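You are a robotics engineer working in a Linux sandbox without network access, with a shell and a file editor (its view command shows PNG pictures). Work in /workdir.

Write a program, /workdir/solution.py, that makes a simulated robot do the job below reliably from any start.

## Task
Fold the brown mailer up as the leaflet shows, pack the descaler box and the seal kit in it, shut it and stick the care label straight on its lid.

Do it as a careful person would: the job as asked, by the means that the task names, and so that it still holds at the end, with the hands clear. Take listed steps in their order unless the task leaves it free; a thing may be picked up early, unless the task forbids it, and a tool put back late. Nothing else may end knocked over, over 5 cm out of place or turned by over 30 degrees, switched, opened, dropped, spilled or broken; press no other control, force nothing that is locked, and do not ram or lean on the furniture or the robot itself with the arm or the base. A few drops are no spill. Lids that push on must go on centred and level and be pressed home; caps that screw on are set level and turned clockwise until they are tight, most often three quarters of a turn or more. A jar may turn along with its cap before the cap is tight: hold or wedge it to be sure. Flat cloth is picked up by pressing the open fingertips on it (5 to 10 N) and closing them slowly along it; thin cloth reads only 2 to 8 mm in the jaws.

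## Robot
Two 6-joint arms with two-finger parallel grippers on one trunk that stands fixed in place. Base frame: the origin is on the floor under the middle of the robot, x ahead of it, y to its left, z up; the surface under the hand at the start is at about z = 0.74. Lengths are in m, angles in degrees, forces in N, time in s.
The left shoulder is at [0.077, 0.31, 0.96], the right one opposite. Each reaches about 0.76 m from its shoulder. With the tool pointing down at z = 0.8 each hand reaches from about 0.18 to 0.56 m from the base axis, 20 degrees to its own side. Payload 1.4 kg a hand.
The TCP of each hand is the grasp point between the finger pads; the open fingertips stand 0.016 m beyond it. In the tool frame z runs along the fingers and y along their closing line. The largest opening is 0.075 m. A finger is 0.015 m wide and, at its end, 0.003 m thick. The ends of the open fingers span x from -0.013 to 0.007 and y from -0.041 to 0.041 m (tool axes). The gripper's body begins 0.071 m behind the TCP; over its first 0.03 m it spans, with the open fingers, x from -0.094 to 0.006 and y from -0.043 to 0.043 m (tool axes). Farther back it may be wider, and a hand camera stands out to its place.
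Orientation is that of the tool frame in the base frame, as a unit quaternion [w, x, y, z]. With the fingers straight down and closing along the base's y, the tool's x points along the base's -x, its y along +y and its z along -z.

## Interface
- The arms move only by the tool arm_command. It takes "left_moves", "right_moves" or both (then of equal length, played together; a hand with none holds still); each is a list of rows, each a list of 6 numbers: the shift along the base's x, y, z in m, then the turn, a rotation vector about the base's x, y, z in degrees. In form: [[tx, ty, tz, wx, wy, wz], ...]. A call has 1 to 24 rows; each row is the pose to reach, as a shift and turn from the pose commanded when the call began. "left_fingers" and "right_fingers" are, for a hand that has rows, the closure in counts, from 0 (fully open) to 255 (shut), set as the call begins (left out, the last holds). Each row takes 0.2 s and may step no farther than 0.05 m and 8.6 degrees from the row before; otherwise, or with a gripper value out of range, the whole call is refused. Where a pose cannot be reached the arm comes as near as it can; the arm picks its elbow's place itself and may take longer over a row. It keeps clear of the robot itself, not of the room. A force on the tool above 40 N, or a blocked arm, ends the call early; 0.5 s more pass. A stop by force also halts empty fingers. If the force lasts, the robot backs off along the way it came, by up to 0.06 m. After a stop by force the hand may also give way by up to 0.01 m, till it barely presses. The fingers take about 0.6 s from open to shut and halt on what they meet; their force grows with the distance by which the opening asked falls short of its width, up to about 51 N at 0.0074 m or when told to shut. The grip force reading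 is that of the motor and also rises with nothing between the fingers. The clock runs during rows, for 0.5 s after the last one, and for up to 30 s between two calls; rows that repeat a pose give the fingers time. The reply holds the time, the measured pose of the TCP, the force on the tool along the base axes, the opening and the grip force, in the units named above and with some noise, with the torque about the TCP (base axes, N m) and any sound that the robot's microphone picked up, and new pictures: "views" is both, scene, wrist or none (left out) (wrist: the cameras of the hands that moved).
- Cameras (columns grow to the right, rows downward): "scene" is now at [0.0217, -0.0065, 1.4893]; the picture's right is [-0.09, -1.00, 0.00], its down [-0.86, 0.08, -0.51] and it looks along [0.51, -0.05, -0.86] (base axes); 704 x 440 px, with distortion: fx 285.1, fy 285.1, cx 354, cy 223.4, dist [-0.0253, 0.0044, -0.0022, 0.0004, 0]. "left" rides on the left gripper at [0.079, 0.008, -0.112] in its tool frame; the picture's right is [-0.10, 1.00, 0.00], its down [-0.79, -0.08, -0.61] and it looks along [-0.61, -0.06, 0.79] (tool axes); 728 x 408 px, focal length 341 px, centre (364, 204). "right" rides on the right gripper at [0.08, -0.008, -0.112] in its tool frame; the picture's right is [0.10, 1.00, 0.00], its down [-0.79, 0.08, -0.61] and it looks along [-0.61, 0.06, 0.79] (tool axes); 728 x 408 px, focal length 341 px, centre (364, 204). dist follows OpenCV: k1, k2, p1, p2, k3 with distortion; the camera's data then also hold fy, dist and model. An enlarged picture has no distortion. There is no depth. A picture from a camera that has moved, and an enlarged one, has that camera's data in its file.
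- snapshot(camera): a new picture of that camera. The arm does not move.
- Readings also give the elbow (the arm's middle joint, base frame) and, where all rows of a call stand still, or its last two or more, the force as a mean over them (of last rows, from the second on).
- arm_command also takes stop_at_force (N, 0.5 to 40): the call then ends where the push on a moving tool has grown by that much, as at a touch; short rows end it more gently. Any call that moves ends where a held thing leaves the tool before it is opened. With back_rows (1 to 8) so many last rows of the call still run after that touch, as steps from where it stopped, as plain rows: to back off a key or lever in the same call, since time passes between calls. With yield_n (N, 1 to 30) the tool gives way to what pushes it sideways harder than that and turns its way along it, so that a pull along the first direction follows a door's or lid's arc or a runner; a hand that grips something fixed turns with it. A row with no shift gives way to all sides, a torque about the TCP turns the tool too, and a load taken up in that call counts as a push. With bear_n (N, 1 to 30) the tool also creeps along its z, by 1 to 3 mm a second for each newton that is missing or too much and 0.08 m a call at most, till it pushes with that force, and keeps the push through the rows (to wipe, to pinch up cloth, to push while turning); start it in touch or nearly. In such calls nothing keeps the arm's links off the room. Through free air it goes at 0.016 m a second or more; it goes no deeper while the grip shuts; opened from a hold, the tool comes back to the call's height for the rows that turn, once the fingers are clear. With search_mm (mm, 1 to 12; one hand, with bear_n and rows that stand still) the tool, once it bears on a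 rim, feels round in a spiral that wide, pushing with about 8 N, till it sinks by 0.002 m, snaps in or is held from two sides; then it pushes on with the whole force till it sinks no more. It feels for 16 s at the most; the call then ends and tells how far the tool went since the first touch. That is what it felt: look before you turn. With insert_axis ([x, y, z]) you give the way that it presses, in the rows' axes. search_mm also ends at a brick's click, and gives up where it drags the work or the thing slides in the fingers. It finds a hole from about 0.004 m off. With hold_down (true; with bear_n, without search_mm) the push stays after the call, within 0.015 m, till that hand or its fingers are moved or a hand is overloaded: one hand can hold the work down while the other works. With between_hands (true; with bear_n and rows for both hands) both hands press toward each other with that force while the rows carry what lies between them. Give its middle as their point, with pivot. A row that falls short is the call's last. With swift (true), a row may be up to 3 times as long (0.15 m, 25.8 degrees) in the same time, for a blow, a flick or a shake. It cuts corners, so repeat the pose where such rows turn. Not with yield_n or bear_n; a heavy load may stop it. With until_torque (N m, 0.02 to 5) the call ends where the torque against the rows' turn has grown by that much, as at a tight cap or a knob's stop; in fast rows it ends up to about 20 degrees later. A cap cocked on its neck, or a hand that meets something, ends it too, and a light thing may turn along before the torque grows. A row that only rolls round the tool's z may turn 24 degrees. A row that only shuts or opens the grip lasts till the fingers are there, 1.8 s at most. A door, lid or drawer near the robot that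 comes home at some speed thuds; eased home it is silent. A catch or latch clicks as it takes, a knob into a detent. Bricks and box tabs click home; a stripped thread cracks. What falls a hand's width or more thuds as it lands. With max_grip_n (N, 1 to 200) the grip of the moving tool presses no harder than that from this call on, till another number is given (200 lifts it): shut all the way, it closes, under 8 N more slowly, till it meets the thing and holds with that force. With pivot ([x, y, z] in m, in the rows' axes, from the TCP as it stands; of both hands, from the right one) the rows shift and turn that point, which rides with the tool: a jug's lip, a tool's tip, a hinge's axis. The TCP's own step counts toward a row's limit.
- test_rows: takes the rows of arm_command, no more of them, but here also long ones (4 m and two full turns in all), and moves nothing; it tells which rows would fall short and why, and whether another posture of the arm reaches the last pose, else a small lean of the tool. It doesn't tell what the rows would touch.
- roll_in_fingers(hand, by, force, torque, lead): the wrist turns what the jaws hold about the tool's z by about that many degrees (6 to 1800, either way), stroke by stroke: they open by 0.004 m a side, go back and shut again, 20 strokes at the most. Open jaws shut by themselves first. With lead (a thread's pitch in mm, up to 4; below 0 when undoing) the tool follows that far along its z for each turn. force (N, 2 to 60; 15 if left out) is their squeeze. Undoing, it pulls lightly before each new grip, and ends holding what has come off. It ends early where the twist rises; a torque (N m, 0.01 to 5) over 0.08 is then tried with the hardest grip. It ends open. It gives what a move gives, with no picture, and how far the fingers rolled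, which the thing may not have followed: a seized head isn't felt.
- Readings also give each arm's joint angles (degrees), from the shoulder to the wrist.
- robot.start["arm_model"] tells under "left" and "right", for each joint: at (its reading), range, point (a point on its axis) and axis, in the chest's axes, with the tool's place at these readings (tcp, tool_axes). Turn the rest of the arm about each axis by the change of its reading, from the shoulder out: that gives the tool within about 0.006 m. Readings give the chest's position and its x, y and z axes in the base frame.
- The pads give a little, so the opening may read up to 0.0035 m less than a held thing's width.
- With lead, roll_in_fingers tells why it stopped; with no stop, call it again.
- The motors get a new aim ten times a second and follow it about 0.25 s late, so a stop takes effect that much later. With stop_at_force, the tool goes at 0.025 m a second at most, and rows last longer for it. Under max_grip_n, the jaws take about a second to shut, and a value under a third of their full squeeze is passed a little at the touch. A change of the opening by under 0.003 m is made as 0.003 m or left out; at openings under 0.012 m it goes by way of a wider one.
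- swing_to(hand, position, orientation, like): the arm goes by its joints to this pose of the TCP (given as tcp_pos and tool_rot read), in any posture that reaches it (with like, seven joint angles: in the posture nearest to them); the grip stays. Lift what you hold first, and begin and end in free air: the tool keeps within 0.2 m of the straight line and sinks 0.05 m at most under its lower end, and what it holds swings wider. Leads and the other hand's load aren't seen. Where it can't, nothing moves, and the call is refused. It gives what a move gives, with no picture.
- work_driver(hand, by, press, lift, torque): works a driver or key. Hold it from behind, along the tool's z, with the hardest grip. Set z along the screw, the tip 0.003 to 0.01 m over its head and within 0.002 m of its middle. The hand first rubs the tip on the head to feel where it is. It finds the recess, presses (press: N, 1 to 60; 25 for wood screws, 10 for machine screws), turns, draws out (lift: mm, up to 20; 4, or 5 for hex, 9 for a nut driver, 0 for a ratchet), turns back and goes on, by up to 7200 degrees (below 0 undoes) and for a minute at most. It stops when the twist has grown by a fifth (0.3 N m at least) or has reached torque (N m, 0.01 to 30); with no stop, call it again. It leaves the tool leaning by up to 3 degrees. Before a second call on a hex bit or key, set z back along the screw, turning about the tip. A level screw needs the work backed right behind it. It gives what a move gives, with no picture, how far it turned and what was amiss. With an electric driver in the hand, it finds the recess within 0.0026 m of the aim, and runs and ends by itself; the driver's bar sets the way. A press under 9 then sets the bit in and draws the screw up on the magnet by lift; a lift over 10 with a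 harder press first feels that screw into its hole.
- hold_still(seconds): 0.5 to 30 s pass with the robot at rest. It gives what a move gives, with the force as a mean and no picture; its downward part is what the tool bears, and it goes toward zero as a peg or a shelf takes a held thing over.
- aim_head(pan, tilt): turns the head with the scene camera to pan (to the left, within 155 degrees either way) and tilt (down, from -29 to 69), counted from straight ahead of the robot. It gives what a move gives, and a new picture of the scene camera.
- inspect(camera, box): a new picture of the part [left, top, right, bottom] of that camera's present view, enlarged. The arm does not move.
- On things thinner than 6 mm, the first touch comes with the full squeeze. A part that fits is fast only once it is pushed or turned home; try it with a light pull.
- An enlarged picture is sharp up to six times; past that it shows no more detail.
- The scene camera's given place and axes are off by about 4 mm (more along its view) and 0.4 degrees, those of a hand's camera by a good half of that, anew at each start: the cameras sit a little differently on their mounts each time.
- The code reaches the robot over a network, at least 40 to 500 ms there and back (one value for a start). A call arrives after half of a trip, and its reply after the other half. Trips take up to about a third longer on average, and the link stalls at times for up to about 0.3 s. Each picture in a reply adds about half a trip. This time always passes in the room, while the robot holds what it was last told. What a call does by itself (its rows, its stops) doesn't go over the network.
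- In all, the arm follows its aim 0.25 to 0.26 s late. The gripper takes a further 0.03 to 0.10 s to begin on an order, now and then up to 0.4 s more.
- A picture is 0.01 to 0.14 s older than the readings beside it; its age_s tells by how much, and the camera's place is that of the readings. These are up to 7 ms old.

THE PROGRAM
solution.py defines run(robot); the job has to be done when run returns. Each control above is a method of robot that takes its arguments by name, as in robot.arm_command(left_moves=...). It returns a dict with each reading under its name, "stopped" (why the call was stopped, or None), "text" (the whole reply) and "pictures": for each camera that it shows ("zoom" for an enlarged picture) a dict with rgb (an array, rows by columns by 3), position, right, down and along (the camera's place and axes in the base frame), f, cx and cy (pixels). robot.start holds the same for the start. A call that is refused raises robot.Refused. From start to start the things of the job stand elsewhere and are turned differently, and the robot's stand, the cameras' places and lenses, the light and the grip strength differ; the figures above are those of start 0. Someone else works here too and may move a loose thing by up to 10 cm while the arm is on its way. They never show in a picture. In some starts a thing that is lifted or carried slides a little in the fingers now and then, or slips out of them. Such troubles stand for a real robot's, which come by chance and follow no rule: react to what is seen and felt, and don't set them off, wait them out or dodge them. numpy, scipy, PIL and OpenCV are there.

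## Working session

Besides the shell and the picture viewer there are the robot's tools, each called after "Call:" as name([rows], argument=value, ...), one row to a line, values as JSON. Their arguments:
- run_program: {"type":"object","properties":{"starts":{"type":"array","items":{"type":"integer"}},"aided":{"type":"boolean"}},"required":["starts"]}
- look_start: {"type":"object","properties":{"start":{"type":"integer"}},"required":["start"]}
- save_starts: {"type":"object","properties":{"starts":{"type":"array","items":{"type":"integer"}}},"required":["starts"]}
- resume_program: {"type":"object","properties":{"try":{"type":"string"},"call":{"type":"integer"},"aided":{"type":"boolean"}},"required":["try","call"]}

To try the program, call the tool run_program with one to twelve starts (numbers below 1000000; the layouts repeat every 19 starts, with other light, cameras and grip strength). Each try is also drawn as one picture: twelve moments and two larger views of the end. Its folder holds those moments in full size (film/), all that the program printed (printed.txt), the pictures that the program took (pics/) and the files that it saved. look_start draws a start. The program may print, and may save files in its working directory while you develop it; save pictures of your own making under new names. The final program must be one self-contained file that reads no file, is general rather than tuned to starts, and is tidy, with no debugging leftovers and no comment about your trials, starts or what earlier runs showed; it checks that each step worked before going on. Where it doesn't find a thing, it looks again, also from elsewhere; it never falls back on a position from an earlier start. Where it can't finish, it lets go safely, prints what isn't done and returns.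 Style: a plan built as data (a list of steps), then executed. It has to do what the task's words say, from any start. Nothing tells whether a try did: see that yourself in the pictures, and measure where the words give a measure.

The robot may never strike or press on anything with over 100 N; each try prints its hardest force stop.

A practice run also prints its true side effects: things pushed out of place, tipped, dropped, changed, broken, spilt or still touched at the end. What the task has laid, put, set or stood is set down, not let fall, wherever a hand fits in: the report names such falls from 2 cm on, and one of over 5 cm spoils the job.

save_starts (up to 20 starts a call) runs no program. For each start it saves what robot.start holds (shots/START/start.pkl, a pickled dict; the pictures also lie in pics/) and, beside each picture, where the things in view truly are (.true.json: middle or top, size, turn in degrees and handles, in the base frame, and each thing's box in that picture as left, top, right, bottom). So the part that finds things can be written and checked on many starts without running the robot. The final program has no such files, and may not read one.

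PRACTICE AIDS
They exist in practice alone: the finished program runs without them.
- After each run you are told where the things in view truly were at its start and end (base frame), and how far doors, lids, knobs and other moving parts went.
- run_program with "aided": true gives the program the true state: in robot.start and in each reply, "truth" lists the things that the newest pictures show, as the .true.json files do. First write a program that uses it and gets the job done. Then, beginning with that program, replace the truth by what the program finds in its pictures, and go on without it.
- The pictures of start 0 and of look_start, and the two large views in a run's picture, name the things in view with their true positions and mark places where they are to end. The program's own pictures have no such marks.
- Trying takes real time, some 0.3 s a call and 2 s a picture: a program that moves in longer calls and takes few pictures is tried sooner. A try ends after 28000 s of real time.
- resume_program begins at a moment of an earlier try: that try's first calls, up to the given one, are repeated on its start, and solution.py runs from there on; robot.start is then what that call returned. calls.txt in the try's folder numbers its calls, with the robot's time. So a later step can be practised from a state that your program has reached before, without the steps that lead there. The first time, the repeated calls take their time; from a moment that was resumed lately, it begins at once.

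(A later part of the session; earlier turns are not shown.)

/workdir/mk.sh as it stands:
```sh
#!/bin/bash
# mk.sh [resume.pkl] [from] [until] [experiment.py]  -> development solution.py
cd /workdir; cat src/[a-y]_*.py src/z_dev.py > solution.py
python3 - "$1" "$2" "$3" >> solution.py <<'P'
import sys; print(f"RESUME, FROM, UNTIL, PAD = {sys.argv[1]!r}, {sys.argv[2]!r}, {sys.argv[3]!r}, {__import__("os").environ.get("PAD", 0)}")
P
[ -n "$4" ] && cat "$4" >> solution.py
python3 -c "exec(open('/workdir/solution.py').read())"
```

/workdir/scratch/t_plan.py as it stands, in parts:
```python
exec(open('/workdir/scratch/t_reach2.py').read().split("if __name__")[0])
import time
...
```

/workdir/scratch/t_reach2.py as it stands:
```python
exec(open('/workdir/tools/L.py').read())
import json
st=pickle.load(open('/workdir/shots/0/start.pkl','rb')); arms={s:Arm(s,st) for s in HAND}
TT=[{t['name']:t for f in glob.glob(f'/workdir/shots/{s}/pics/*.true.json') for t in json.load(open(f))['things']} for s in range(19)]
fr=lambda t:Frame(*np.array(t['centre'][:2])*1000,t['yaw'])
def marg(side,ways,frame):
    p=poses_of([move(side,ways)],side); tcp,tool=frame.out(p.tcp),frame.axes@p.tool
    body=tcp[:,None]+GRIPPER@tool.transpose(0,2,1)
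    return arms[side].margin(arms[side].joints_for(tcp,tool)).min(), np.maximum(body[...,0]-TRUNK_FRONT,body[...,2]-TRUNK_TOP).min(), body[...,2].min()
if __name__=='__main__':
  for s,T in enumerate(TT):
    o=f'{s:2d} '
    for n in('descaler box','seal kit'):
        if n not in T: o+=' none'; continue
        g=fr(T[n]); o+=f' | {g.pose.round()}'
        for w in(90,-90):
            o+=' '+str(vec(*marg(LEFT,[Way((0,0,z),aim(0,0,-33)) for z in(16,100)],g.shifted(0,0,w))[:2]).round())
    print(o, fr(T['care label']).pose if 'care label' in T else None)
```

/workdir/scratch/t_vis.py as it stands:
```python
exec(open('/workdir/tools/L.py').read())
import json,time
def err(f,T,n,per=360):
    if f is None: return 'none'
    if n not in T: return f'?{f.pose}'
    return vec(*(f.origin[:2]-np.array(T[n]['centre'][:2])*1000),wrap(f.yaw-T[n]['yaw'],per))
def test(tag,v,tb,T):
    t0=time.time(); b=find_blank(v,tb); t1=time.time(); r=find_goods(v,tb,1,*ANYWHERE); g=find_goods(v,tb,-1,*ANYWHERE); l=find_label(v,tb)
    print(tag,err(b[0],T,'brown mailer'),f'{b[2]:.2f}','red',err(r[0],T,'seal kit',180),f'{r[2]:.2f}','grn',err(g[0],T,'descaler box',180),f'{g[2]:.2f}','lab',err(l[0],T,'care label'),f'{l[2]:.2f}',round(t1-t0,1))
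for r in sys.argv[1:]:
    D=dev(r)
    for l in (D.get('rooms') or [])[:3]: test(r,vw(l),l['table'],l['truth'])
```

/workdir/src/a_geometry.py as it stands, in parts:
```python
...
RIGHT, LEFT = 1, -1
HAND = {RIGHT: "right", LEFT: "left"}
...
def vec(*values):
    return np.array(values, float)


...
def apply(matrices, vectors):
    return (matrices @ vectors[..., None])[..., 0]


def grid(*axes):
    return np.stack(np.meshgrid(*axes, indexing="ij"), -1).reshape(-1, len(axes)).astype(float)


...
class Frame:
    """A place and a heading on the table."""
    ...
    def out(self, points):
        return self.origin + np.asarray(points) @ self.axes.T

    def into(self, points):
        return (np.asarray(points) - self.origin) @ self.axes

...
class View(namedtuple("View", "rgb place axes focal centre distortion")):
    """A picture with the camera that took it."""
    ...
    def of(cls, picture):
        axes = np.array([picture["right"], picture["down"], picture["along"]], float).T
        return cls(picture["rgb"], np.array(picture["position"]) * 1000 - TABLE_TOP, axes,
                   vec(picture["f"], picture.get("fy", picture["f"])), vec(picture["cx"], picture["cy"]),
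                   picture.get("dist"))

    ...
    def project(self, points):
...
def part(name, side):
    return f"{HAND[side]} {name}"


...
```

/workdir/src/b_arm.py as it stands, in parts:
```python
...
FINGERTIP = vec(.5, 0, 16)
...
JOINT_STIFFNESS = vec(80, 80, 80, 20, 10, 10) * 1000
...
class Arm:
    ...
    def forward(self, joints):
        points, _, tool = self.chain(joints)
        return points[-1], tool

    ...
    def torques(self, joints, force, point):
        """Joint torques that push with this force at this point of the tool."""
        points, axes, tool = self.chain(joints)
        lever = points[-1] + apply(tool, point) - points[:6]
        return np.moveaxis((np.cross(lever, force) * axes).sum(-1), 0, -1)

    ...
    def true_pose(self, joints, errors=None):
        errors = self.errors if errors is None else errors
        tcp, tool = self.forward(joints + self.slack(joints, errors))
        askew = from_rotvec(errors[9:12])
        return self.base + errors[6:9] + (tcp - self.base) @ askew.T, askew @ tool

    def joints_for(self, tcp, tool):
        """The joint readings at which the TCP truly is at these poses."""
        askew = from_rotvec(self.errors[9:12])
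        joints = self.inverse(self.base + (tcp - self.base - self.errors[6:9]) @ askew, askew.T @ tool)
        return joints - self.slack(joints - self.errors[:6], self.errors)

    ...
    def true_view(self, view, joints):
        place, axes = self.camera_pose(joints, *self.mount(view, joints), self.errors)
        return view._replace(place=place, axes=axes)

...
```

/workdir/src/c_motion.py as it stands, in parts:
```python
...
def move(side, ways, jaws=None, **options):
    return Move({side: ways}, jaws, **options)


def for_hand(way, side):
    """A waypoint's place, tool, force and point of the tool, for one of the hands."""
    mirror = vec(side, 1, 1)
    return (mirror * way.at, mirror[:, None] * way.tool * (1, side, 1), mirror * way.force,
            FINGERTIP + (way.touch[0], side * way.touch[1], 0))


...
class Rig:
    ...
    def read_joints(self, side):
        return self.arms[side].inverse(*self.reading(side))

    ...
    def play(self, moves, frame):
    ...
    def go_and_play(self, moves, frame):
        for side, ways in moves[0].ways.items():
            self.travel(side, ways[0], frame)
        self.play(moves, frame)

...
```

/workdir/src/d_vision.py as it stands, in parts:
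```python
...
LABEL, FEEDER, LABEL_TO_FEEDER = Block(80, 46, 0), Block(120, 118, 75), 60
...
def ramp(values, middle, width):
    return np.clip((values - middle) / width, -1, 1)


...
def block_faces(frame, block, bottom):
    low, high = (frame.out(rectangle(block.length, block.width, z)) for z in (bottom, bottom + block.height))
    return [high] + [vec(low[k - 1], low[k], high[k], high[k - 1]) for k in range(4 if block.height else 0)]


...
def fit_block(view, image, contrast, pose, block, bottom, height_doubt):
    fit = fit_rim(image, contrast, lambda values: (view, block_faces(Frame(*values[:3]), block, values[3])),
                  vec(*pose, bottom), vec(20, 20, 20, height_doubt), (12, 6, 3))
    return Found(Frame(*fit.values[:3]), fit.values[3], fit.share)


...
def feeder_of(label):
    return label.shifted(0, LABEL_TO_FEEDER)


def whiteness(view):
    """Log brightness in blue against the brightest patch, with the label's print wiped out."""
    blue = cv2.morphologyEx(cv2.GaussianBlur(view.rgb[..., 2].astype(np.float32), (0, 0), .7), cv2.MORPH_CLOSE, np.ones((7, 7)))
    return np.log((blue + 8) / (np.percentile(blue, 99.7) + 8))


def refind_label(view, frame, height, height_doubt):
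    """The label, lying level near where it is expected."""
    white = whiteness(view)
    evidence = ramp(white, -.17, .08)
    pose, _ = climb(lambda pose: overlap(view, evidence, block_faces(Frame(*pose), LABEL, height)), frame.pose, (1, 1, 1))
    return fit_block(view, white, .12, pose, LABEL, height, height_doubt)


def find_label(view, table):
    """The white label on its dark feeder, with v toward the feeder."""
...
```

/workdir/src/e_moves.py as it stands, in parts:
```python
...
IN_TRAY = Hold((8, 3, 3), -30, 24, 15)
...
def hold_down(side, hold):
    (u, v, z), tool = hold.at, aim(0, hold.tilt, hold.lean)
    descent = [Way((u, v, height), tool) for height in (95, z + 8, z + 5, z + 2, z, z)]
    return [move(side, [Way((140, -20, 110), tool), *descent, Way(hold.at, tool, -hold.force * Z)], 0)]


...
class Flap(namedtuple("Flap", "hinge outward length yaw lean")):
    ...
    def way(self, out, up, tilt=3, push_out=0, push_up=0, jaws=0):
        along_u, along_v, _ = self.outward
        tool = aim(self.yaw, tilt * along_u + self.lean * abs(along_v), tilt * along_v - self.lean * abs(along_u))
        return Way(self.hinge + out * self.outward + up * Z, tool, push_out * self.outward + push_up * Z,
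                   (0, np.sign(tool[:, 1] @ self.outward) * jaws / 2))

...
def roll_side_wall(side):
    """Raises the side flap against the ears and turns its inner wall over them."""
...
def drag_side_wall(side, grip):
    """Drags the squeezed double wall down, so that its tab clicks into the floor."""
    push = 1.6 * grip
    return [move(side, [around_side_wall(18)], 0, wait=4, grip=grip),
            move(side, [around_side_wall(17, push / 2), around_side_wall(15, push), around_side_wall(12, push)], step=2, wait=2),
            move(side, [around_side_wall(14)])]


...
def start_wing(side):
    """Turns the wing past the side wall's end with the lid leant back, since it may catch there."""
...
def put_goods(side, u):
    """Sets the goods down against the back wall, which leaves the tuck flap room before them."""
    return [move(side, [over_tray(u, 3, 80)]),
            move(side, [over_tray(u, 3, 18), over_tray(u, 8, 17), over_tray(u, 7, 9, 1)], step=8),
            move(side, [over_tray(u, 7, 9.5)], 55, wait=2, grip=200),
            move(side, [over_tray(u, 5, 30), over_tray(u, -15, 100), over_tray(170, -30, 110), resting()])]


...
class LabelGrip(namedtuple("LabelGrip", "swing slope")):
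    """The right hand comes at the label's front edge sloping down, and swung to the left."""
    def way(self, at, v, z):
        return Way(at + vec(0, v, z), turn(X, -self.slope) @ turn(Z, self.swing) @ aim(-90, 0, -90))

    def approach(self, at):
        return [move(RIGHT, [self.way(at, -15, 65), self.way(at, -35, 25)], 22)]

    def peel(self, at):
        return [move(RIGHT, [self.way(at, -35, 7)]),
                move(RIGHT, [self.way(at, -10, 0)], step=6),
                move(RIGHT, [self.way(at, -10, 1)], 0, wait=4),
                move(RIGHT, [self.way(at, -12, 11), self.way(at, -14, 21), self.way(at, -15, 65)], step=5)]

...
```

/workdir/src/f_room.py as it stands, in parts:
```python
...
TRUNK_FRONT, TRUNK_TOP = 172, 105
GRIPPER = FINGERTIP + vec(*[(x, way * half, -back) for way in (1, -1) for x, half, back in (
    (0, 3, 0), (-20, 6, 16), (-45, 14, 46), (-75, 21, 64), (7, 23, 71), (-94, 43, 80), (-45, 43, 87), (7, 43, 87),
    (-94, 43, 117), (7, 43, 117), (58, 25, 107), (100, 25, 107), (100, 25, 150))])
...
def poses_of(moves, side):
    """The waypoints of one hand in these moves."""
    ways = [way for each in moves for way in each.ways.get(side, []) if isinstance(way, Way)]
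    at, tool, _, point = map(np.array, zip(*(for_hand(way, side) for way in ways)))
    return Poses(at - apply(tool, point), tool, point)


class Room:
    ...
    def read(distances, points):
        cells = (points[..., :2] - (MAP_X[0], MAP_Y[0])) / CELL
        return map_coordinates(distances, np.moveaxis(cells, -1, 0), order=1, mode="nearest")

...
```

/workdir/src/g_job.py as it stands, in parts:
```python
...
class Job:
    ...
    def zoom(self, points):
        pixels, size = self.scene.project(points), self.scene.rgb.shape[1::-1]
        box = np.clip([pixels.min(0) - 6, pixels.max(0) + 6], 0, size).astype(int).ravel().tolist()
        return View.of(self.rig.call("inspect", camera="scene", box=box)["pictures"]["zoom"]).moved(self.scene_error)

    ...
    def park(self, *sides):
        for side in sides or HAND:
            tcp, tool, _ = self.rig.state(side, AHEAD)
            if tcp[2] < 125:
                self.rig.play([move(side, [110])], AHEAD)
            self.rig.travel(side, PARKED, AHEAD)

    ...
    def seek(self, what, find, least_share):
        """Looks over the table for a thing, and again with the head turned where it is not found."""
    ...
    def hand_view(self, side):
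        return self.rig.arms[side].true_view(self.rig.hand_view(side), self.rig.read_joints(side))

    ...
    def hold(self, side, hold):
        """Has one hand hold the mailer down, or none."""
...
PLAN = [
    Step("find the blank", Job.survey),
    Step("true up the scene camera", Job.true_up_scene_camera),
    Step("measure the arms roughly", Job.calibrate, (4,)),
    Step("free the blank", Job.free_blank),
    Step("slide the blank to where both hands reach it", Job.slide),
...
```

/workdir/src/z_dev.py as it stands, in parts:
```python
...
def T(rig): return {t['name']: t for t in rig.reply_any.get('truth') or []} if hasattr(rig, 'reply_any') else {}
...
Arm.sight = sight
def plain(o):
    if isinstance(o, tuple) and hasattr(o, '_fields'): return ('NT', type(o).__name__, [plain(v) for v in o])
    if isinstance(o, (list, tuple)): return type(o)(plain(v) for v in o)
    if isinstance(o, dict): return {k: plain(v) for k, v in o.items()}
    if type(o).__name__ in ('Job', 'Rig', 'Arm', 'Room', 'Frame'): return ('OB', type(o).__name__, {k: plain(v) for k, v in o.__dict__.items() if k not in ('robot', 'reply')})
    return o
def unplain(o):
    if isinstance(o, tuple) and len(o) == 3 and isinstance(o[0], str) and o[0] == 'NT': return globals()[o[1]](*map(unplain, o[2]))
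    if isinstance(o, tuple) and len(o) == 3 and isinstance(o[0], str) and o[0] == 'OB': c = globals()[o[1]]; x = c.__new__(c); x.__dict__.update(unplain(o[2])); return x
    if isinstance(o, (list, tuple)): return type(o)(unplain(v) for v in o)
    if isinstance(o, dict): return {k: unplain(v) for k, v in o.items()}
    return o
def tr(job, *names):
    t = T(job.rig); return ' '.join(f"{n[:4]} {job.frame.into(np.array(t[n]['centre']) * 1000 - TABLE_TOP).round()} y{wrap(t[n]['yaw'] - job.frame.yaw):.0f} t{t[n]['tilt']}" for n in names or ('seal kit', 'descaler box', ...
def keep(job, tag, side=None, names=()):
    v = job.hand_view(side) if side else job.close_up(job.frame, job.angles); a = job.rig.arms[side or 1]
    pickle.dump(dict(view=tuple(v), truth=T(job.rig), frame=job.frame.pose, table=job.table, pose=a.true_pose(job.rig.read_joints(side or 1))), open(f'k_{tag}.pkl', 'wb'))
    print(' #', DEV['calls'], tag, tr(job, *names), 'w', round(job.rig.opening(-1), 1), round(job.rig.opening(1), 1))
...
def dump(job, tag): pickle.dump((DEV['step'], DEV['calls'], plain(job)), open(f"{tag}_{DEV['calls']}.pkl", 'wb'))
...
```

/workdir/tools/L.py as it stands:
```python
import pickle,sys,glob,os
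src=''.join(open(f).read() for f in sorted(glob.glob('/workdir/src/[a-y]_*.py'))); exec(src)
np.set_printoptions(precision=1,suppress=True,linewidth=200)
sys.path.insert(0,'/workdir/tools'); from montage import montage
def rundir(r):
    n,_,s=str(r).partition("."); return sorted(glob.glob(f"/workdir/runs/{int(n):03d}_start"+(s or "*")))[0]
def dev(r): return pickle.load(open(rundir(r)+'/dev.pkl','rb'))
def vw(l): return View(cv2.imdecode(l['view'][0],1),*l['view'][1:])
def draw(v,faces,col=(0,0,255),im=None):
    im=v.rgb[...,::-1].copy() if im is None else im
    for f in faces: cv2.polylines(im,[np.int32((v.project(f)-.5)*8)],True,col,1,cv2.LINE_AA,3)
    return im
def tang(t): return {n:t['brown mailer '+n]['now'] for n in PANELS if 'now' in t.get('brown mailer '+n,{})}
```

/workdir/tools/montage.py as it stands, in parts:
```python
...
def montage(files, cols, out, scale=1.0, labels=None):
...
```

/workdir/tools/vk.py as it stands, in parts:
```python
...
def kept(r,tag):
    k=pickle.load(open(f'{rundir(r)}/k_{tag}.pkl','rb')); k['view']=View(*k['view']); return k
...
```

```bash
cd /workdir; python3 - <<'E'
import cv2,numpy as np
a=[cv2.imread(f'runs/084_start1/pics/{n}.png') for n in ('432_right','437_right')]
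cv2.imwrite('scratch/m.png',np.hstack(a))
E
python3 - <<'E'
exec(open('/workdir/tools/L.py').read())
D=dev('84.1')
for n,step,name,k,r,meas,goal in D['log']:
    if 376<=n<=383:
        t={x['name']:x for x in r.get('truth') or []}
        p=meas[1][0]+meas[1][1]@FINGERTIP
        print(n,name,k,p,t.get('care label',{}).get('centre'),t.get('care label',{}).get('tilt'),r.get('right_grip_width'),r.get('right_wrist_force'),[l for l in r['text'].split('\n') if 'heard' in l])
print(t['care label'], t.get('label feeder'))
E
```

```text
376 arm_command {} [ 415.7 -324.   138.8] [0.431, -0.333, 0.815] 0 0.0 [-0.1, -0.3, 1.8] []
377 arm_command {'right_fingers': 180} [ 394.9 -320.2   99.5] [0.431, -0.333, 0.815] 0 0.022 [1.4, 0.5, 1.9] []
378 snapshot {'camera': 'right'} [ 394.9 -320.2   99.5] [0.431, -0.333, 0.815] 0 None None []
379 arm_command {} [ 390.9 -323.    86.3] [0.431, -0.333, 0.815] 0 0.022 [-0.5, 0.6, 2.4] []
380 arm_command {} [ 416.9 -325.4   79.7] [0.431, -0.333, 0.815] 0 0.022 [-0.9, -1.0, 1.4] []
381 arm_command {'right_fingers': 255} [ 417.8 -326.5   82.2] [0.409, -0.341, 0.74] 180 0.0 [0.3, 0.3, -0.7] []
382 arm_command {} [ 411.8 -325.8  145.5] [0.409, -0.341, 0.74] 180 0.0 [-0.2, 0.4, -1.0] []
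383 snapshot {'camera': 'right'} [ 411.8 -325.8  145.5] [0.409, -0.341, 0.74] 180 None None []
{'name': 'care label', 'centre': [0.409, -0.341, 0.74], 'size': [0.08, 0.046, 0.0], 'yaw': -92.0, 'tilt': 180, 'foot_top_z': [0.74, 0.741]} {'name': 'label feeder', 'centre': [0.491, -0.342, 0.777], 'size': [0.12, 0.118, 0.075], 'yaw': -98.0, 'tilt': 0, 'foot_top_z': [0.74, 0.815]}
```

View /workdir/scratch/m.png

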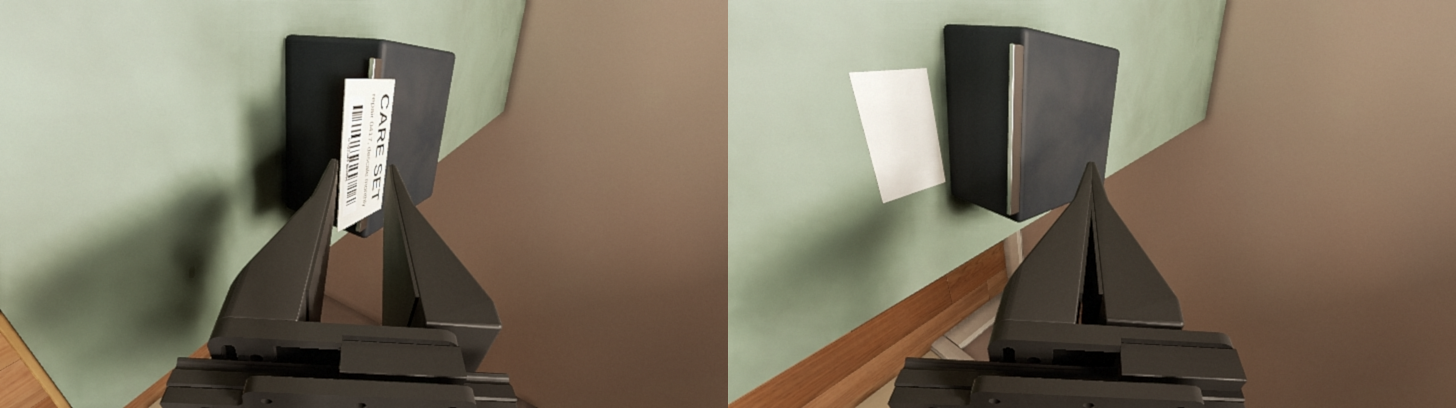

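```bash
cd /workdir; cat > scratch/t_peel.py <<'E'
exec(open('/workdir/tools/L.py').read())
import json
z=open('/workdir/src/z_dev.py').read(); exec(z[z.index('def plain'):z.index('def tr(')])
def load(run,pic):
    d=rundir(run); j=json.load(open(f'{d}/pics/{pic}.json')); j['rgb']=cv2.imread(f'{d}/pics/{pic}.png')[...,::-1].copy(); return j
run,pic,call=sys.argv[1],sys.argv[2],int(sys.argv[3])
j=load(run,pic); print({k:v for k,v in j.items() if k!='rgb'})
job=unplain(pickle.load(open(glob.glob(rundir(run)+'/end_*.pkl')[0],'rb'))[2]); arm=job.rig.arms[1]
L=[l for l in dev(run)['log'] if l[0]==call-1][0]; r=L[4]; job.rig.reply=r; q=job.rig.read_joints(1); T={x['name']:x for x in r['truth']}
v=arm.true_view(View.of(j),q); lab=Frame(*np.array(T['care label']['centre'][:2])*1000,T['care label']['yaw'])
f=refind_label(v,lab,75,5); print(f.frame.pose-lab.pose,f[1:], 'cam',lab.into(v.place))
tcp,tool=arm.true_pose(q); w=r['right_grip_width']*500
im=draw(v,block_faces(lab,LABEL,75),(0,255,0)); draw(v,block_faces(f.frame,LABEL,f.bottom),(0,0,255),im); draw(v,block_faces(feeder_of(lab),FEEDER,0),(0,255,0),im)
for s in(1,-1): draw(v,[tcp+vec((-5.5,s*w,16),(6.5,s*w,16),(7,s*w,-20))@tool.T],(255,255,0),im)
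cv2.imwrite('/workdir/scratch/m.png',cv2.resize(im[10:270,250:500],None,fx=4,fy=4,interpolation=cv2.INTER_CUBIC))
E
python3 scratch/t_peel.py 84.1 432_right 378
```

```text
{'position': [0.2839, -0.2629, 0.9121], 'right': [0.5824, 0.0074, 0.8129], 'down': [-0.3966, -0.8702, 0.2921], 'along': [0.7096, -0.4925, -0.5038], 'f': 341.3, 'cx': 364.0, 'cy': 204.0, 'age_s': 0.038}
[-4.5  5.   1.1] (np.float64(79.71876463766947), 0.8170731707317073) cam [ -54.  -158.3  175.8]
```

View /workdir/scratch/m.png

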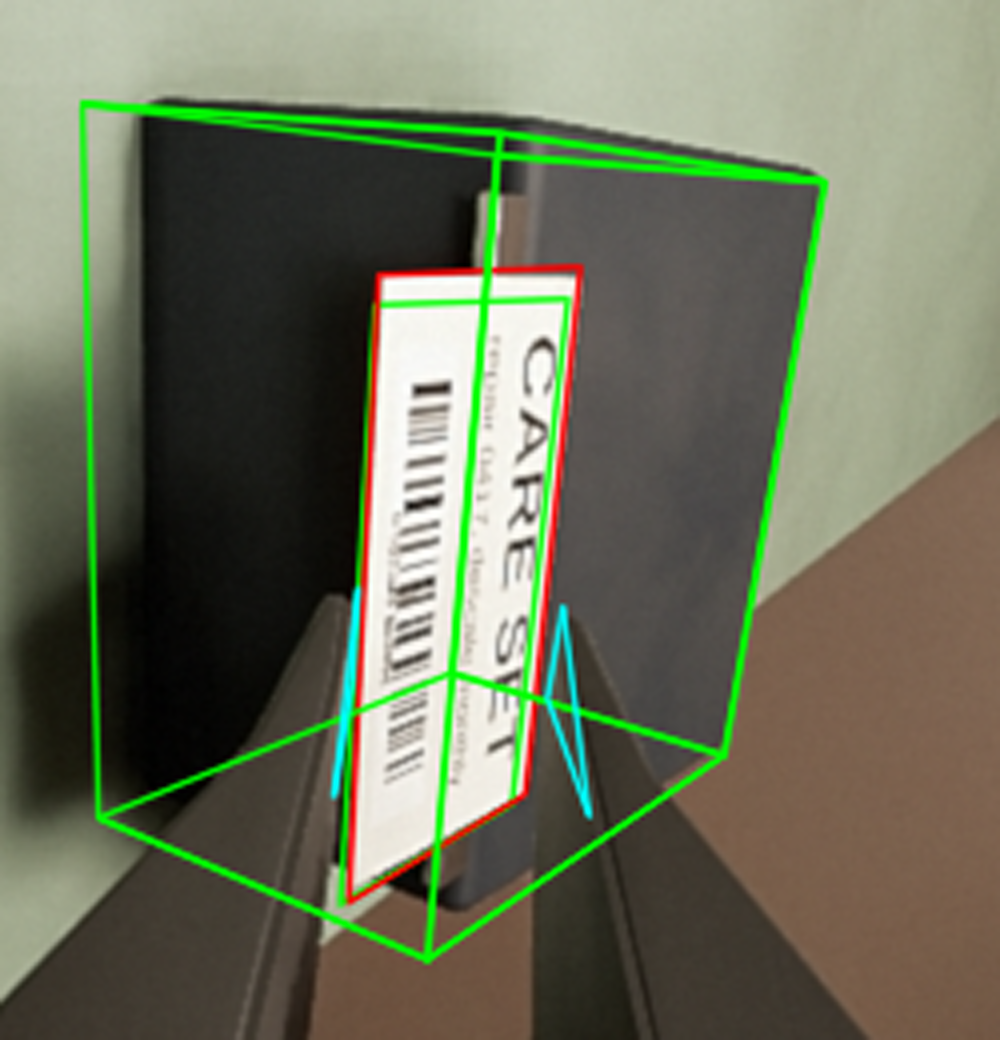

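```bash
cd /workdir; sed -n '356,360p' runs/084_start1/calls.txt | cut -c1-100; wc -l runs/084_start1/calls.txt; cat tools/vk.py; cat > exp/n5.py <<'E'
def experiment(job):
    self=job; self.hold(LEFT,None); self.park()
    label = self.seek("care label", lambda view: find_label(view, self.table), .65)
    grip=LabelGrip(15,35)
    self.rig.go_and_play(grip.approach(FEEDER.height * Z), label)
    found = refind_label(self.hand_view(RIGHT), label, FEEDER.height, 5); print(label.pose, found.frame.pose, found[1:])
    dump(job,'near')
    at=found.bottom*Z; F=found.frame
    def shot(tag):
        keep(job,tag+'h',RIGHT,('care label',))
        v=job.zoom(F.out(grid([-60,60],[-70,40],[60,110]))); a=job.rig.arms[1]
        pickle.dump(dict(view=tuple(v), truth=T(job.rig), frame=F.pose, table=job.table, pose=a.true_pose(job.rig.read_joints(1))), open(f'k_{tag}.pkl', 'wb'))
    P=grip.peel(at)
    job.rig.play(P[:1],F); shot('a')
    job.rig.play(P[1:2],F); shot('b')
    job.rig.play([move(RIGHT,[grip.way(at,-10,1)],14,wait=2)],F); shot('c')
    job.rig.play([move(RIGHT,[grip.way(at,-10,1)],0,wait=2)],F); shot('d')
E
PAD=0 ./mk.sh 084_start1/s29_358.pkl "" "" exp/n5.py
```

```text
356 922.3 s arm_command
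357 927.4 s arm_command
358 927.6 s inspect
359 931.5 s arm_command
360 931.7 s inspect
398 runs/084_start1/calls.txt
# vk.py run tag...: kept views with the true goods/label drawn
exec(open('/workdir/tools/L.py').read())
def kept(r,tag):
    k=pickle.load(open(f'{rundir(r)}/k_{tag}.pkl','rb')); k['view']=View(*k['view']); return k
if __name__=='__main__':
    ims=[draw(kept(sys.argv[1],t)['view'],[]) for t in sys.argv[2:]]
    montage(ims,2,'/workdir/scratch/m.png',.8,sys.argv[2:])
```

Call:
resume_program(try="084_start1", call=357, aided=true)

```text
start 1: the program ran to its end; ended at 958 s after 21 calls; force stops 0; side effects: cs label is still touched; picture: runs/085_start1/film.png
truly, at the start (base frame, m): brown mailer middle [0.408, -0.038, 0.741], turned -104.0 degrees; descaler box middle [0.562, 0.267, 0.757], turned 16.0 degrees; brown mailer inside top [0.412, -0.039, 0.742], turned -104.0 degrees; seal kit middle [0.535, 0.347, 0.757], turned 21.0 degrees; care label middle [0.431, -0.333, 0.815], turned -98.0 degrees; brown mailer right front ear middle [0.314, -0.116, 0.741], turned to -0.0 degrees (shut 90.0, open 0.0); brown mailer right outer wall middle [0.382, -0.145, 0.741], turned to -0.0 degrees (shut 90.0, open 0.0); brown mailer front wall middle [0.336, -0.021, 0.741], turned to 0.0 degrees (shut 90.0, open 0.0); brown mailer right wall top middle [0.375, -0.176, 0.741], turned to -0.0 degrees (shut 90.0, open 0.0); brown mailer right inner wall middle [0.368, -0.205, 0.741], turned to -0.0 degrees (shut 90.0, open 0.0); brown mailer right back ear middle [0.456, -0.151, 0.741], turned to 0.0 degrees (shut 90.0, open 0.0); brown mailer back wall middle [0.481, -0.056, 0.741], turned to -0.0 degrees (shut 90.0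, open 0.0); brown mailer left front ear middle [0.36, 0.074, 0.741], turned to -0.0 degrees (shut 90.0, open 0.0); brown mailer left outer wall middle [0.434, 0.069, 0.741], turned to -0.0 degrees (shut 90.0, open 0.0); brown mailer right lid wing middle [0.531, -0.165, 0.741], turned to 0.0 degrees (shut 90.0, open 0.0); brown mailer left back ear middle [0.503, 0.04, 0.741], turned to 0.0 degrees (shut 90.0, open 0.0)
truly, at the end (base frame, m): brown mailer middle [0.381, 0.023, 0.741], turned -97.0 degrees; seal kit middle [0.389, 0.046, 0.751], turned -8.0 degrees; care label middle [0.432, -0.334, 0.82], turned -98.0 degrees; label feeder middle [0.491, -0.342, 0.777], turned -98.0 degrees; brown mailer right wall top middle [0.371, -0.055, 0.799], turned to 88.3 degrees (shut 90.0, open 0.0); brown mailer back wall middle [0.426, 0.017, 0.77], turned to 91.0 degrees (shut 90.0, open 0.0); brown mailer lid middle [0.381, 0.023, 0.797], turned to 91.5 degrees (shut 90.0, open 0.0); trim ring middle [0.581, 0.47, 0.758], turned -90.0 degrees; trim ring middle [0.581, 0.54, 0.758], turned -90.0 degrees; brown mailer tuck flap middle [0.337, 0.029, 0.769], turned to 88.1 degrees (shut 90.0, open 0.0); brown mailer front wall middle [0.335, 0.029, 0.77], turned to 89.4 degrees (shut 90.0, open 0.0); care set board middle [0.548, 0.307, 0.744], turned 19.0 degrees; panel dial rack middle [0.621, 0.505, 0.749], turned -90.0 degrees; panel dial middle [0.629, 0.47, 0.756], turned -90.0 degrees; brown mailer left wall top middle [0.391, 0.101, 0.799], turned to 95.4 degrees (shut 90.0, open 0.0); brown mailer left front ear middle [0.365, 0.104, 0.768], turned to 90.0 degrees (shut 90.0, open 0.0)
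truly, parts that move: brown mailer right front ear turns from 90 (shut) to 0 (open) degrees: -0 at the start, -23.6 to 170.7 on the way, 89.5 at the end; brown mailer right outer wall turns from 90 (shut) to 0 (open) degrees: -0 at the start, -0.2 to 90.5 on the way, 89.5 at the end; brown mailer front wall turns from 90 (shut) to 0 (open) degrees: 0 at the start, 0 to 151.2 on the way, 89.4 at the end; brown mailer right wall top turns from 90 (shut) to 0 (open) degrees: -0 at the start, -0 to 102.6 on the way, 88.3 at the end; brown mailer right inner wall turns from 90 (shut) to 0 (open) degrees: -0 at the start, -0 to 110.9 on the way, 91 at the end; brown mailer right back ear turns from 90 (shut) to 0 (open) degrees: 0 at the start, -27.3 to 166.5 on the way, 89.4 at the end; brown mailer back wall turns from 90 (shut) to 0 (open) degrees: -0 at the start, -0 to 152.1 on the way, 91 at the end; brown mailer left front ear turns from 90 (shut) to 0 (open) degrees: -0 at the start, -23.6 to 169.8 on the way, 90 at the end
  #360 [381.7  26.7 -97.4] e[ 0.7  3.7 -0.4] s0.97 
[ 430.5 -326.7  -98.9] [ 423.9 -328.4  -97.2] (np.float64(81.33424783717456), 0.8414634146341463)
 # 369 ah care [350.  95.  75.] y-1 t0 w 0.0 22.0
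 # 372 bh care [350.  95.  75.] y-1 t0 w 0.0 22.0
 # 375 ch care [350.  95.  76.] y-1 t0 w 0.0 14.1
 # 378 dh care [351.  96.  80.] y-2 t0 w 0.0 0.1
MOVED


 DONE calls 379 real 472 sim 957.3 clicks 2 box [381.  23. -97.] seal [-24.   5.  11.] y89 t0 desc [34.  3. 11.] y90 t0 care [348.  94.  80.] y-1 t0 rlw=98 llw=98 lwt=95 liw=84
```

```bash
cd /workdir; cat > scratch/t_k.py <<'E'
exec(open('/workdir/tools/vk.py').read().split("if __name__")[0])
ims=[]
for t in sys.argv[2:]:
    k=kept(sys.argv[1],t); v=k['view']; im=v.rgb[...,::-1].copy(); tcp,tool=k['pose']
    p=v.project(tcp+vec((-5.5,0,16),(6.5,0,16))@tool.T)
    for q in p: cv2.circle(im,np.int32(q),2,(0,0,255),-1)
    c=np.int32(p.mean(0)); ims.append(cv2.resize(im[max(0,c[1]-110):c[1]+110,max(0,c[0]-110):c[0]+110],(440,440),interpolation=cv2.INTER_CUBIC))
montage(ims,4,'/workdir/scratch/m.png',1,sys.argv[2:])
E
python3 scratch/t_k.py 85 a b c d ah bh ch dh
```

```text
(no output)
```

View /workdir/scratch/m.png

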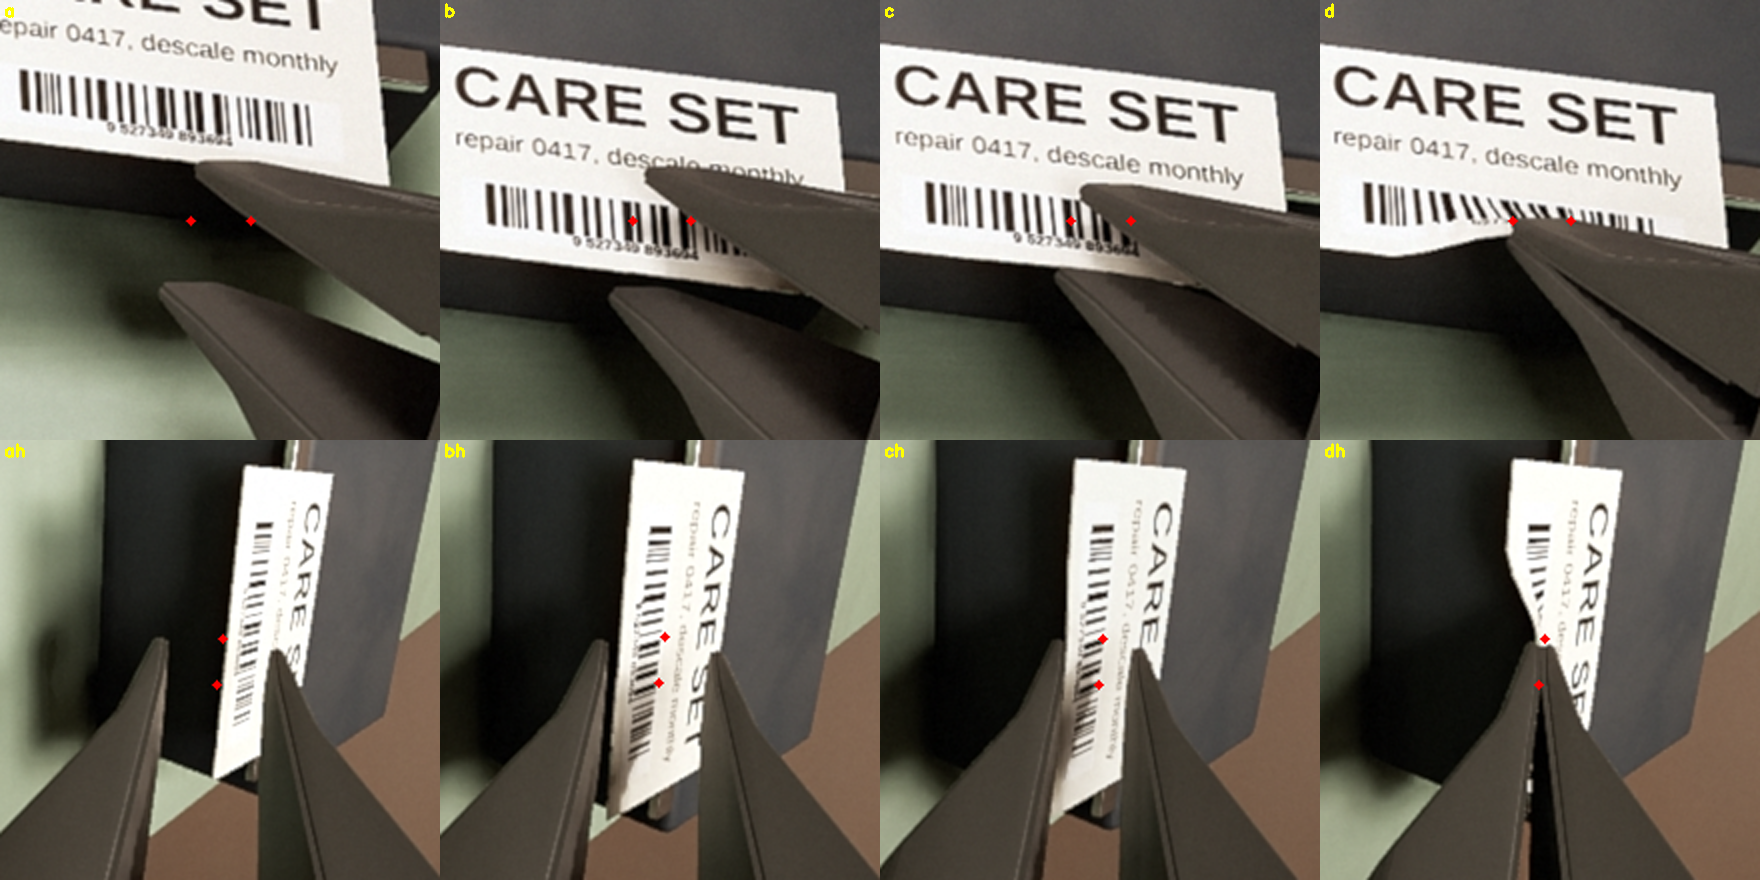

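```bash
cd /workdir; python3 - <<'E'
p='src/d_vision.py'; s=open(p).read()
s=s.replace('''    """Log brightness in blue against the brightest patch, with the label's print wiped out."""''','''    """Brightness in blue as a share of the brightest patch's, with the label's print wiped out."""''')
s=s.replace("    return np.log((blue + 8) / (np.percentile(blue, 99.7) + 8))","    return blue / np.percentile(blue, 99.7)")
s=s.replace("evidence = ramp(white, -.17, .08)","evidence = ramp(white, .84, .07)").replace("fit_block(view, white, .12, pose","fit_block(view, white, .1, pose")
open(p,'w').write(s)
E
python3 scratch/t_peel.py 84.1 432_right 378 | tail -1; python3 scratch/t_vis.py 78.0 78.5 68 84.1 84.2 84.4| sed 's/.*lab//' | tr '\n' ';'
cat > scratch/t_roll.py <<'E'
exec(open('/workdir/tools/L.py').read())
for r in sys.argv[1:]:
    D=dev(r); ta={}; out={}
    for n,step,name,k,rep,meas,goal in D['log']:
        t={x['name']:x for x in rep.get('truth') or []}; before=dict(ta); ta.update(tang(t))
        if step.startswith('roll') and name=='arm_command':
            side=-1 if 'left' in step else 1; o=out.setdefault(step,[f"{r} {step[9:14]} start bw{before['back wall']:.0f} fw{before['front wall']:.0f}"])
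            f=[Frame(*l['out'][0]) for l in D['looks'] if l['call']<=n][-1]
            if k.get(HAND[side]+'_fingers')==92 and len(o)==1:
                p=meas[-side][0]+meas[-side][1]@FINGERTIP; o.append(f"holder {f.into(p).round()} bw{ta['back wall']:.0f} fw{ta['front wall']:.0f}")
            if k.get('max_grip_n') in(10,15,22): o.append(f"g{k['max_grip_n']} top{ta[part('wall top',side)]:.0f} bw{ta['back wall']:.0f} fw{ta['front wall']:.0f}")
            if 'click' in rep['text']: o.append('CLICK')
    for o in out.values(): print(*o)
E
echo; python3 scratch/t_roll.py 78.0 78.3 78.5 78.9 84.0 84.1 84.2 84.4
cat > scratch/t_marg.py <<'E'
exec(open('/workdir/scratch/t_reach2.py').read().split("if __name__")[0])
F=Frame(*map(float,sys.argv[1:4]))
def rep(name,moves):
  for side in HAND:
    if not any(side in m.ways for m in moves): continue
    ways=[w for m in moves for w in m.ways.get(side,[]) if isinstance(w,Way)]; at,tool,force,point=map(np.array,zip(*(for_hand(w,side) for w in ways)))
    a=arms[side]; q=a.joints_for(F.out(at-apply(tool,point)),F.axes@tool); m=np.minimum(q-a.low,a.high-q); i,j=np.unravel_index(np.nanargmin(m),m.shape)
    def trunk(q): t,R=a.forward(q); b=t[:,None]+GRIPPER@R.transpose(0,2,1); x=np.maximum(b[...,0]-TRUNK_FRONT,b[...,2]-TRUNK_TOP).min(1); return f'{np.nanmin(x):.0f}@{np.nanargmin(x)}'
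    c=q+np.degrees(a.torques(q,force@F.axes.T,point)/JOINT_STIFFNESS)
    if m.min()<25 or float(trunk(c).split('@')[0])<45: print(f'{name[:34]:34s} {HAND[side][0]} j{j} {m[i,j]:.0f}@{i}/{len(q)} trunk {trunk(q)} cmd {trunk(c)}')
for s in PLAN:
    if s.action is Job.fold: side,script,hold,_=s.arguments; rep(s.task,script(side)+hold_down(-side,hold))
for side in HAND: rep('roll',roll_side_wall(side)+hold_down(-side,IN_TRAY)); [rep(f'drag{g}',drag_side_wall(side,g)) for g in(10,22)]
rep('put',put_goods(LEFT,-28)+put_goods(LEFT,28))
E
python3 scratch/t_marg.py 385 -70 -90
```

```text
[-2.   4.   0.1] (np.float64(78.10611963365199), 0.9634146341463414) cam [ -54.  -158.3  175.8]
 [-0.5  6.1  0.1] 1.00 0.5; [-1.   9.7  0. ] 1.00 0.4; [-1.   9.7  0. ] 1.00 0.4; [ 7.5 -7.2  0.5] 1.00 0.4; [3.3 3.3 0.1] 0.99 0.4; [3.3 3.3 0.1] 0.99 0.4; [5.1 1.5 0.4] 0.80 0.5; [1.1 1.5 0.3] 0.80 0.4; [ 1.2  0.9 -0. ] 0.99 0.4; [ 4.8  6.4 -0.6] 1.00 0.3; [-0.5  6.  -0.5] 1.00 0.5; [-0.4  6.  -0.5] 1.00 0.6; [-6.2  0.4  0.2] 1.00 0.6; [-2.9 -1.5  0.1] 1.00 0.3; [-2.8 -1.5  0.3] 1.00 0.4; [-5.   5.8 -0.1] 1.00 0.5; [ 4.4 -1.5 -0.1] 1.00 0.4; [ 4.4 -1.5 -0.1] 1.00 0.5;
78.0 left  start bw88 fw85 holder [13.  3.  4.] bw87 fw88 g10 top71 bw87 fw88 CLICK
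78.0 right start bw87 fw89 holder [-13.   2.   4.] bw88 fw89 g10 top69 bw88 fw89 CLICK
78.5 left  start bw87 fw85 holder [12.  9.  4.] bw84 fw91 g10 top70 bw84 fw91 CLICK
78.5 right start bw85 fw91 holder [-7. -0.  3.] bw88 fw90 g10 top76 bw88 fw90 CLICK
78.9 left  start bw87 fw85 holder [12.  8.  2.] bw85 fw92 g10 top72 bw85 fw91 g15 top85 bw85 fw91 CLICK
78.9 right start bw86 fw91 holder [-13.   1.   3.] bw88 fw91 g10 top69 bw88 fw91 CLICK
84.0 left  start bw88 fw88 holder [9. 2. 3.] bw86 fw88 g10 top74 bw86 fw88 CLICK
84.1 left  start bw88 fw84 holder [10.  6.  3.] bw85 fw88 g10 top71 bw85 fw88 CLICK
84.1 right start bw85 fw89 holder [-14.   3.   4.] bw88 fw89 g10 top69 bw88 fw89 CLICK
84.2 left  start bw87 fw86 holder [12. 10.  4.] bw84 fw92 g10 top71 bw84 fw91 CLICK
84.2 right start bw85 fw91 holder [-9.  1.  4.] bw88 fw90 g10 top71 bw88 fw89 CLICK
84.4 left  start bw87 fw87 holder [10. 10.  4.] bw84 fw92 g10 top67 bw84 fw91 g15 top69 bw84 fw91 g22 top72 bw84 fw91
raise the lid                      l j2 36@0/8 trunk 49@2 cmd -6@7
straighten the right lid wing      r j5 6@12/21 trunk 102@20 cmd 102@20
fold up the front wall             r j2 30@1/37 trunk 13@3 cmd 13@3
fold in the right back ear         r j3 17@0/45 trunk 66@27 cmd 65@27
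fold in the right front ear        r j2 28@29/32 trunk 44@2 cmd 44@2
fold in the left front ear         l j5 23@2/32 trunk 44@2 cmd 44@2
turn the left lid wing forward     r j2 40@5/8 trunk 58@2 cmd 42@7
turn the left lid wing forward     l j3 14@12/19 trunk 85@14 cmd 85@14
fold in the left lid wing          r j2 40@5/8 trunk 58@2 cmd 42@7
turn the right lid wing forward    r j3 12@4/19 trunk 84@14 cmd 84@14
turn the right lid wing forward    l j2 47@0/8 trunk 58@2 cmd 41@7
fold in the right lid wing         r j5 15@0/21 trunk 102@20 cmd 102@20
fold in the right lid wing         l j2 47@0/8 trunk 58@2 cmd 41@7
crease the tuck flap               r j3 12@13/20 trunk 100@13 cmd 100@13
crease the tuck flap               l j2 47@0/8 trunk 58@2 cmd 41@7
shut the lid                       r j3 12@2/27 trunk 88@15 cmd 89@15
shut the lid                       l j2 47@0/8 trunk 58@2 cmd 41@7
roll                               l j2 42@0/8 trunk 56@0 cmd 23@7
drag10                             r j2 39@3/5 trunk 48@0 cmd 12@3
drag22                             r j2 39@3/5 trunk 48@0 cmd -28@3
roll                               r j2 33@0/8 trunk 56@0 cmd 21@7
drag10                             l j4 65@0/5 trunk 47@0 cmd 16@3
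drag22                             l j4 65@0/5 trunk 47@0 cmd -21@3
put                                l j3 43@8/18 trunk 43@7 cmd 43@7
```

```bash
cd /workdir; grep -rh "test_rows" exp/*.py lib/*.py | head -3; grep -rh -i -E "all rows|would be reached|can be reached|fall short" runs/0[1-6]*/printed.txt | cut -c1-250 | sort | uniq -c | sort -rn | head -4; cat >> tools/L.py <<'E'
_z=open('/workdir/src/z_dev.py').read(); exec(_z[_z.index('def plain'):_z.index('def tr(')])
def endjob(r): return unplain(pickle.load(open(glob.glob(rundir(r)+'/end_*.pkl')[0],'rb'))[2])
def joints(arm,side,moves,F):
    p=poses_of(moves,side); return arm.joints_for(F.out(p.tcp),F.axes@p.tool)
E
python3 - <<'E'
exec(open('/workdir/tools/L.py').read())
j=endjob('84.2'); a=j.rig.arms[-1]; print(a.low,a.high,j.frame.pose)
print(joints(a,-1,start_wing(-1),j.frame).round())
D=dev('84.0'); print([(l[0],l[4]['t']) for l in D['log'][-3:]]); print(D['log'][-1][4]['text'][:600])
E
```

```text
    r=rig.robot.test_rows(**{HAND[side]+'_moves':rows}); txt=r['text']; bad=re.search(r'short: row ([\d, ]+)',txt)
        t=x.r.test_rows(**k)['text']; x.ntest=getattr(x,'ntest',0)+1
      1 {'stopped': None, 'text': "right hand would fall short: row 4 (row 4: the arm would meet the robot's body; short by 0.05 m and 0.0 degrees; another posture of the arm reaches the last pose)", 'right hand would fall short': "row 4 (row 4: the arm woul
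      1 right hand would fall short: row 2, 3, 4, 5 (row 2: the arm would meet the other arm; short by 0.025 m and 0.0 degrees; another posture of the arm reaches the last pose) 0.3215181827545166
[-173.   -88.   -71.2  -88.   -88.  -118. ] [148. 118.  85.  88.  88. 118.] [395.2 -77.2 -93.6]
[[-22.  31.  -9.  64.  25.  43.]
 [-23.  42. -27.  69.  32.  75.]
 [-27.  45. -22.  58.  31.  71.]
 [-27.  45. -22.  58.  31.  71.]
 [-24.  nan  nan  nan  nan  74.]
 [-25.  57. -43.  74.  33.  56.]
 [-27.  48. -27.  60.  27.  38.]
 [-30.  43. -19.  52.  19.  21.]
 [-33.  41. -16.  49.  10.   5.]
 [-36.  41. -17.  50.   1. -10.]
 [-39.  44. -24.  57.  -7. -26.]
 [-41.  51. -36.  68. -14. -42.]
 [-43.  65. -62.  87. -19. -58.]
 [-41.  37.  -9.  44. -12. -27.]
 [-37.  28.   9.  24.   2.   5.]
 [-37.  28.   9.  24.   2.   5.]
 [-36.  20.  11.  31.   2.   5.]
 [-21.  31.  -2.  54.  29.  43.]
 [-21.  33.  -1.  56.  22.  29.]]
[(292, 843.7), (293, 845.7), (294, 848.7)]
t: 848.7
left_tcp_pos: [0.342, 0.0071, 0.7713]
left_tool_rot: [0.273, -0.054, 0.96, -0.011]
left_wrist_force: [-2.8, 2.1, 15.1]
left_torque: [0.05, -0.1, 0.02]
left_grip_width: 0.0062
left_grasp_force: 12.3
left_joint angles: [51.3, 33.1, 0.0, 115.0, 11.2, 114.6, 53.2]
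left_elbow: [0.1619, 0.1719, 1.181]
left hand out of reach, approached as far as the arm can: row 8 (row 8: the arm would meet the robot's body; short by 0.01 m and 2.0 degrees)
right_tcp_pos: [0.3592, -0.0795, 0.7544]
right_tool_rot: [0.236, 0.013, 0.945, 0.227]
right_wrist_force: [-2.4, -1.5, 17.3]
right_torque: [0.02, 0.01, -
```

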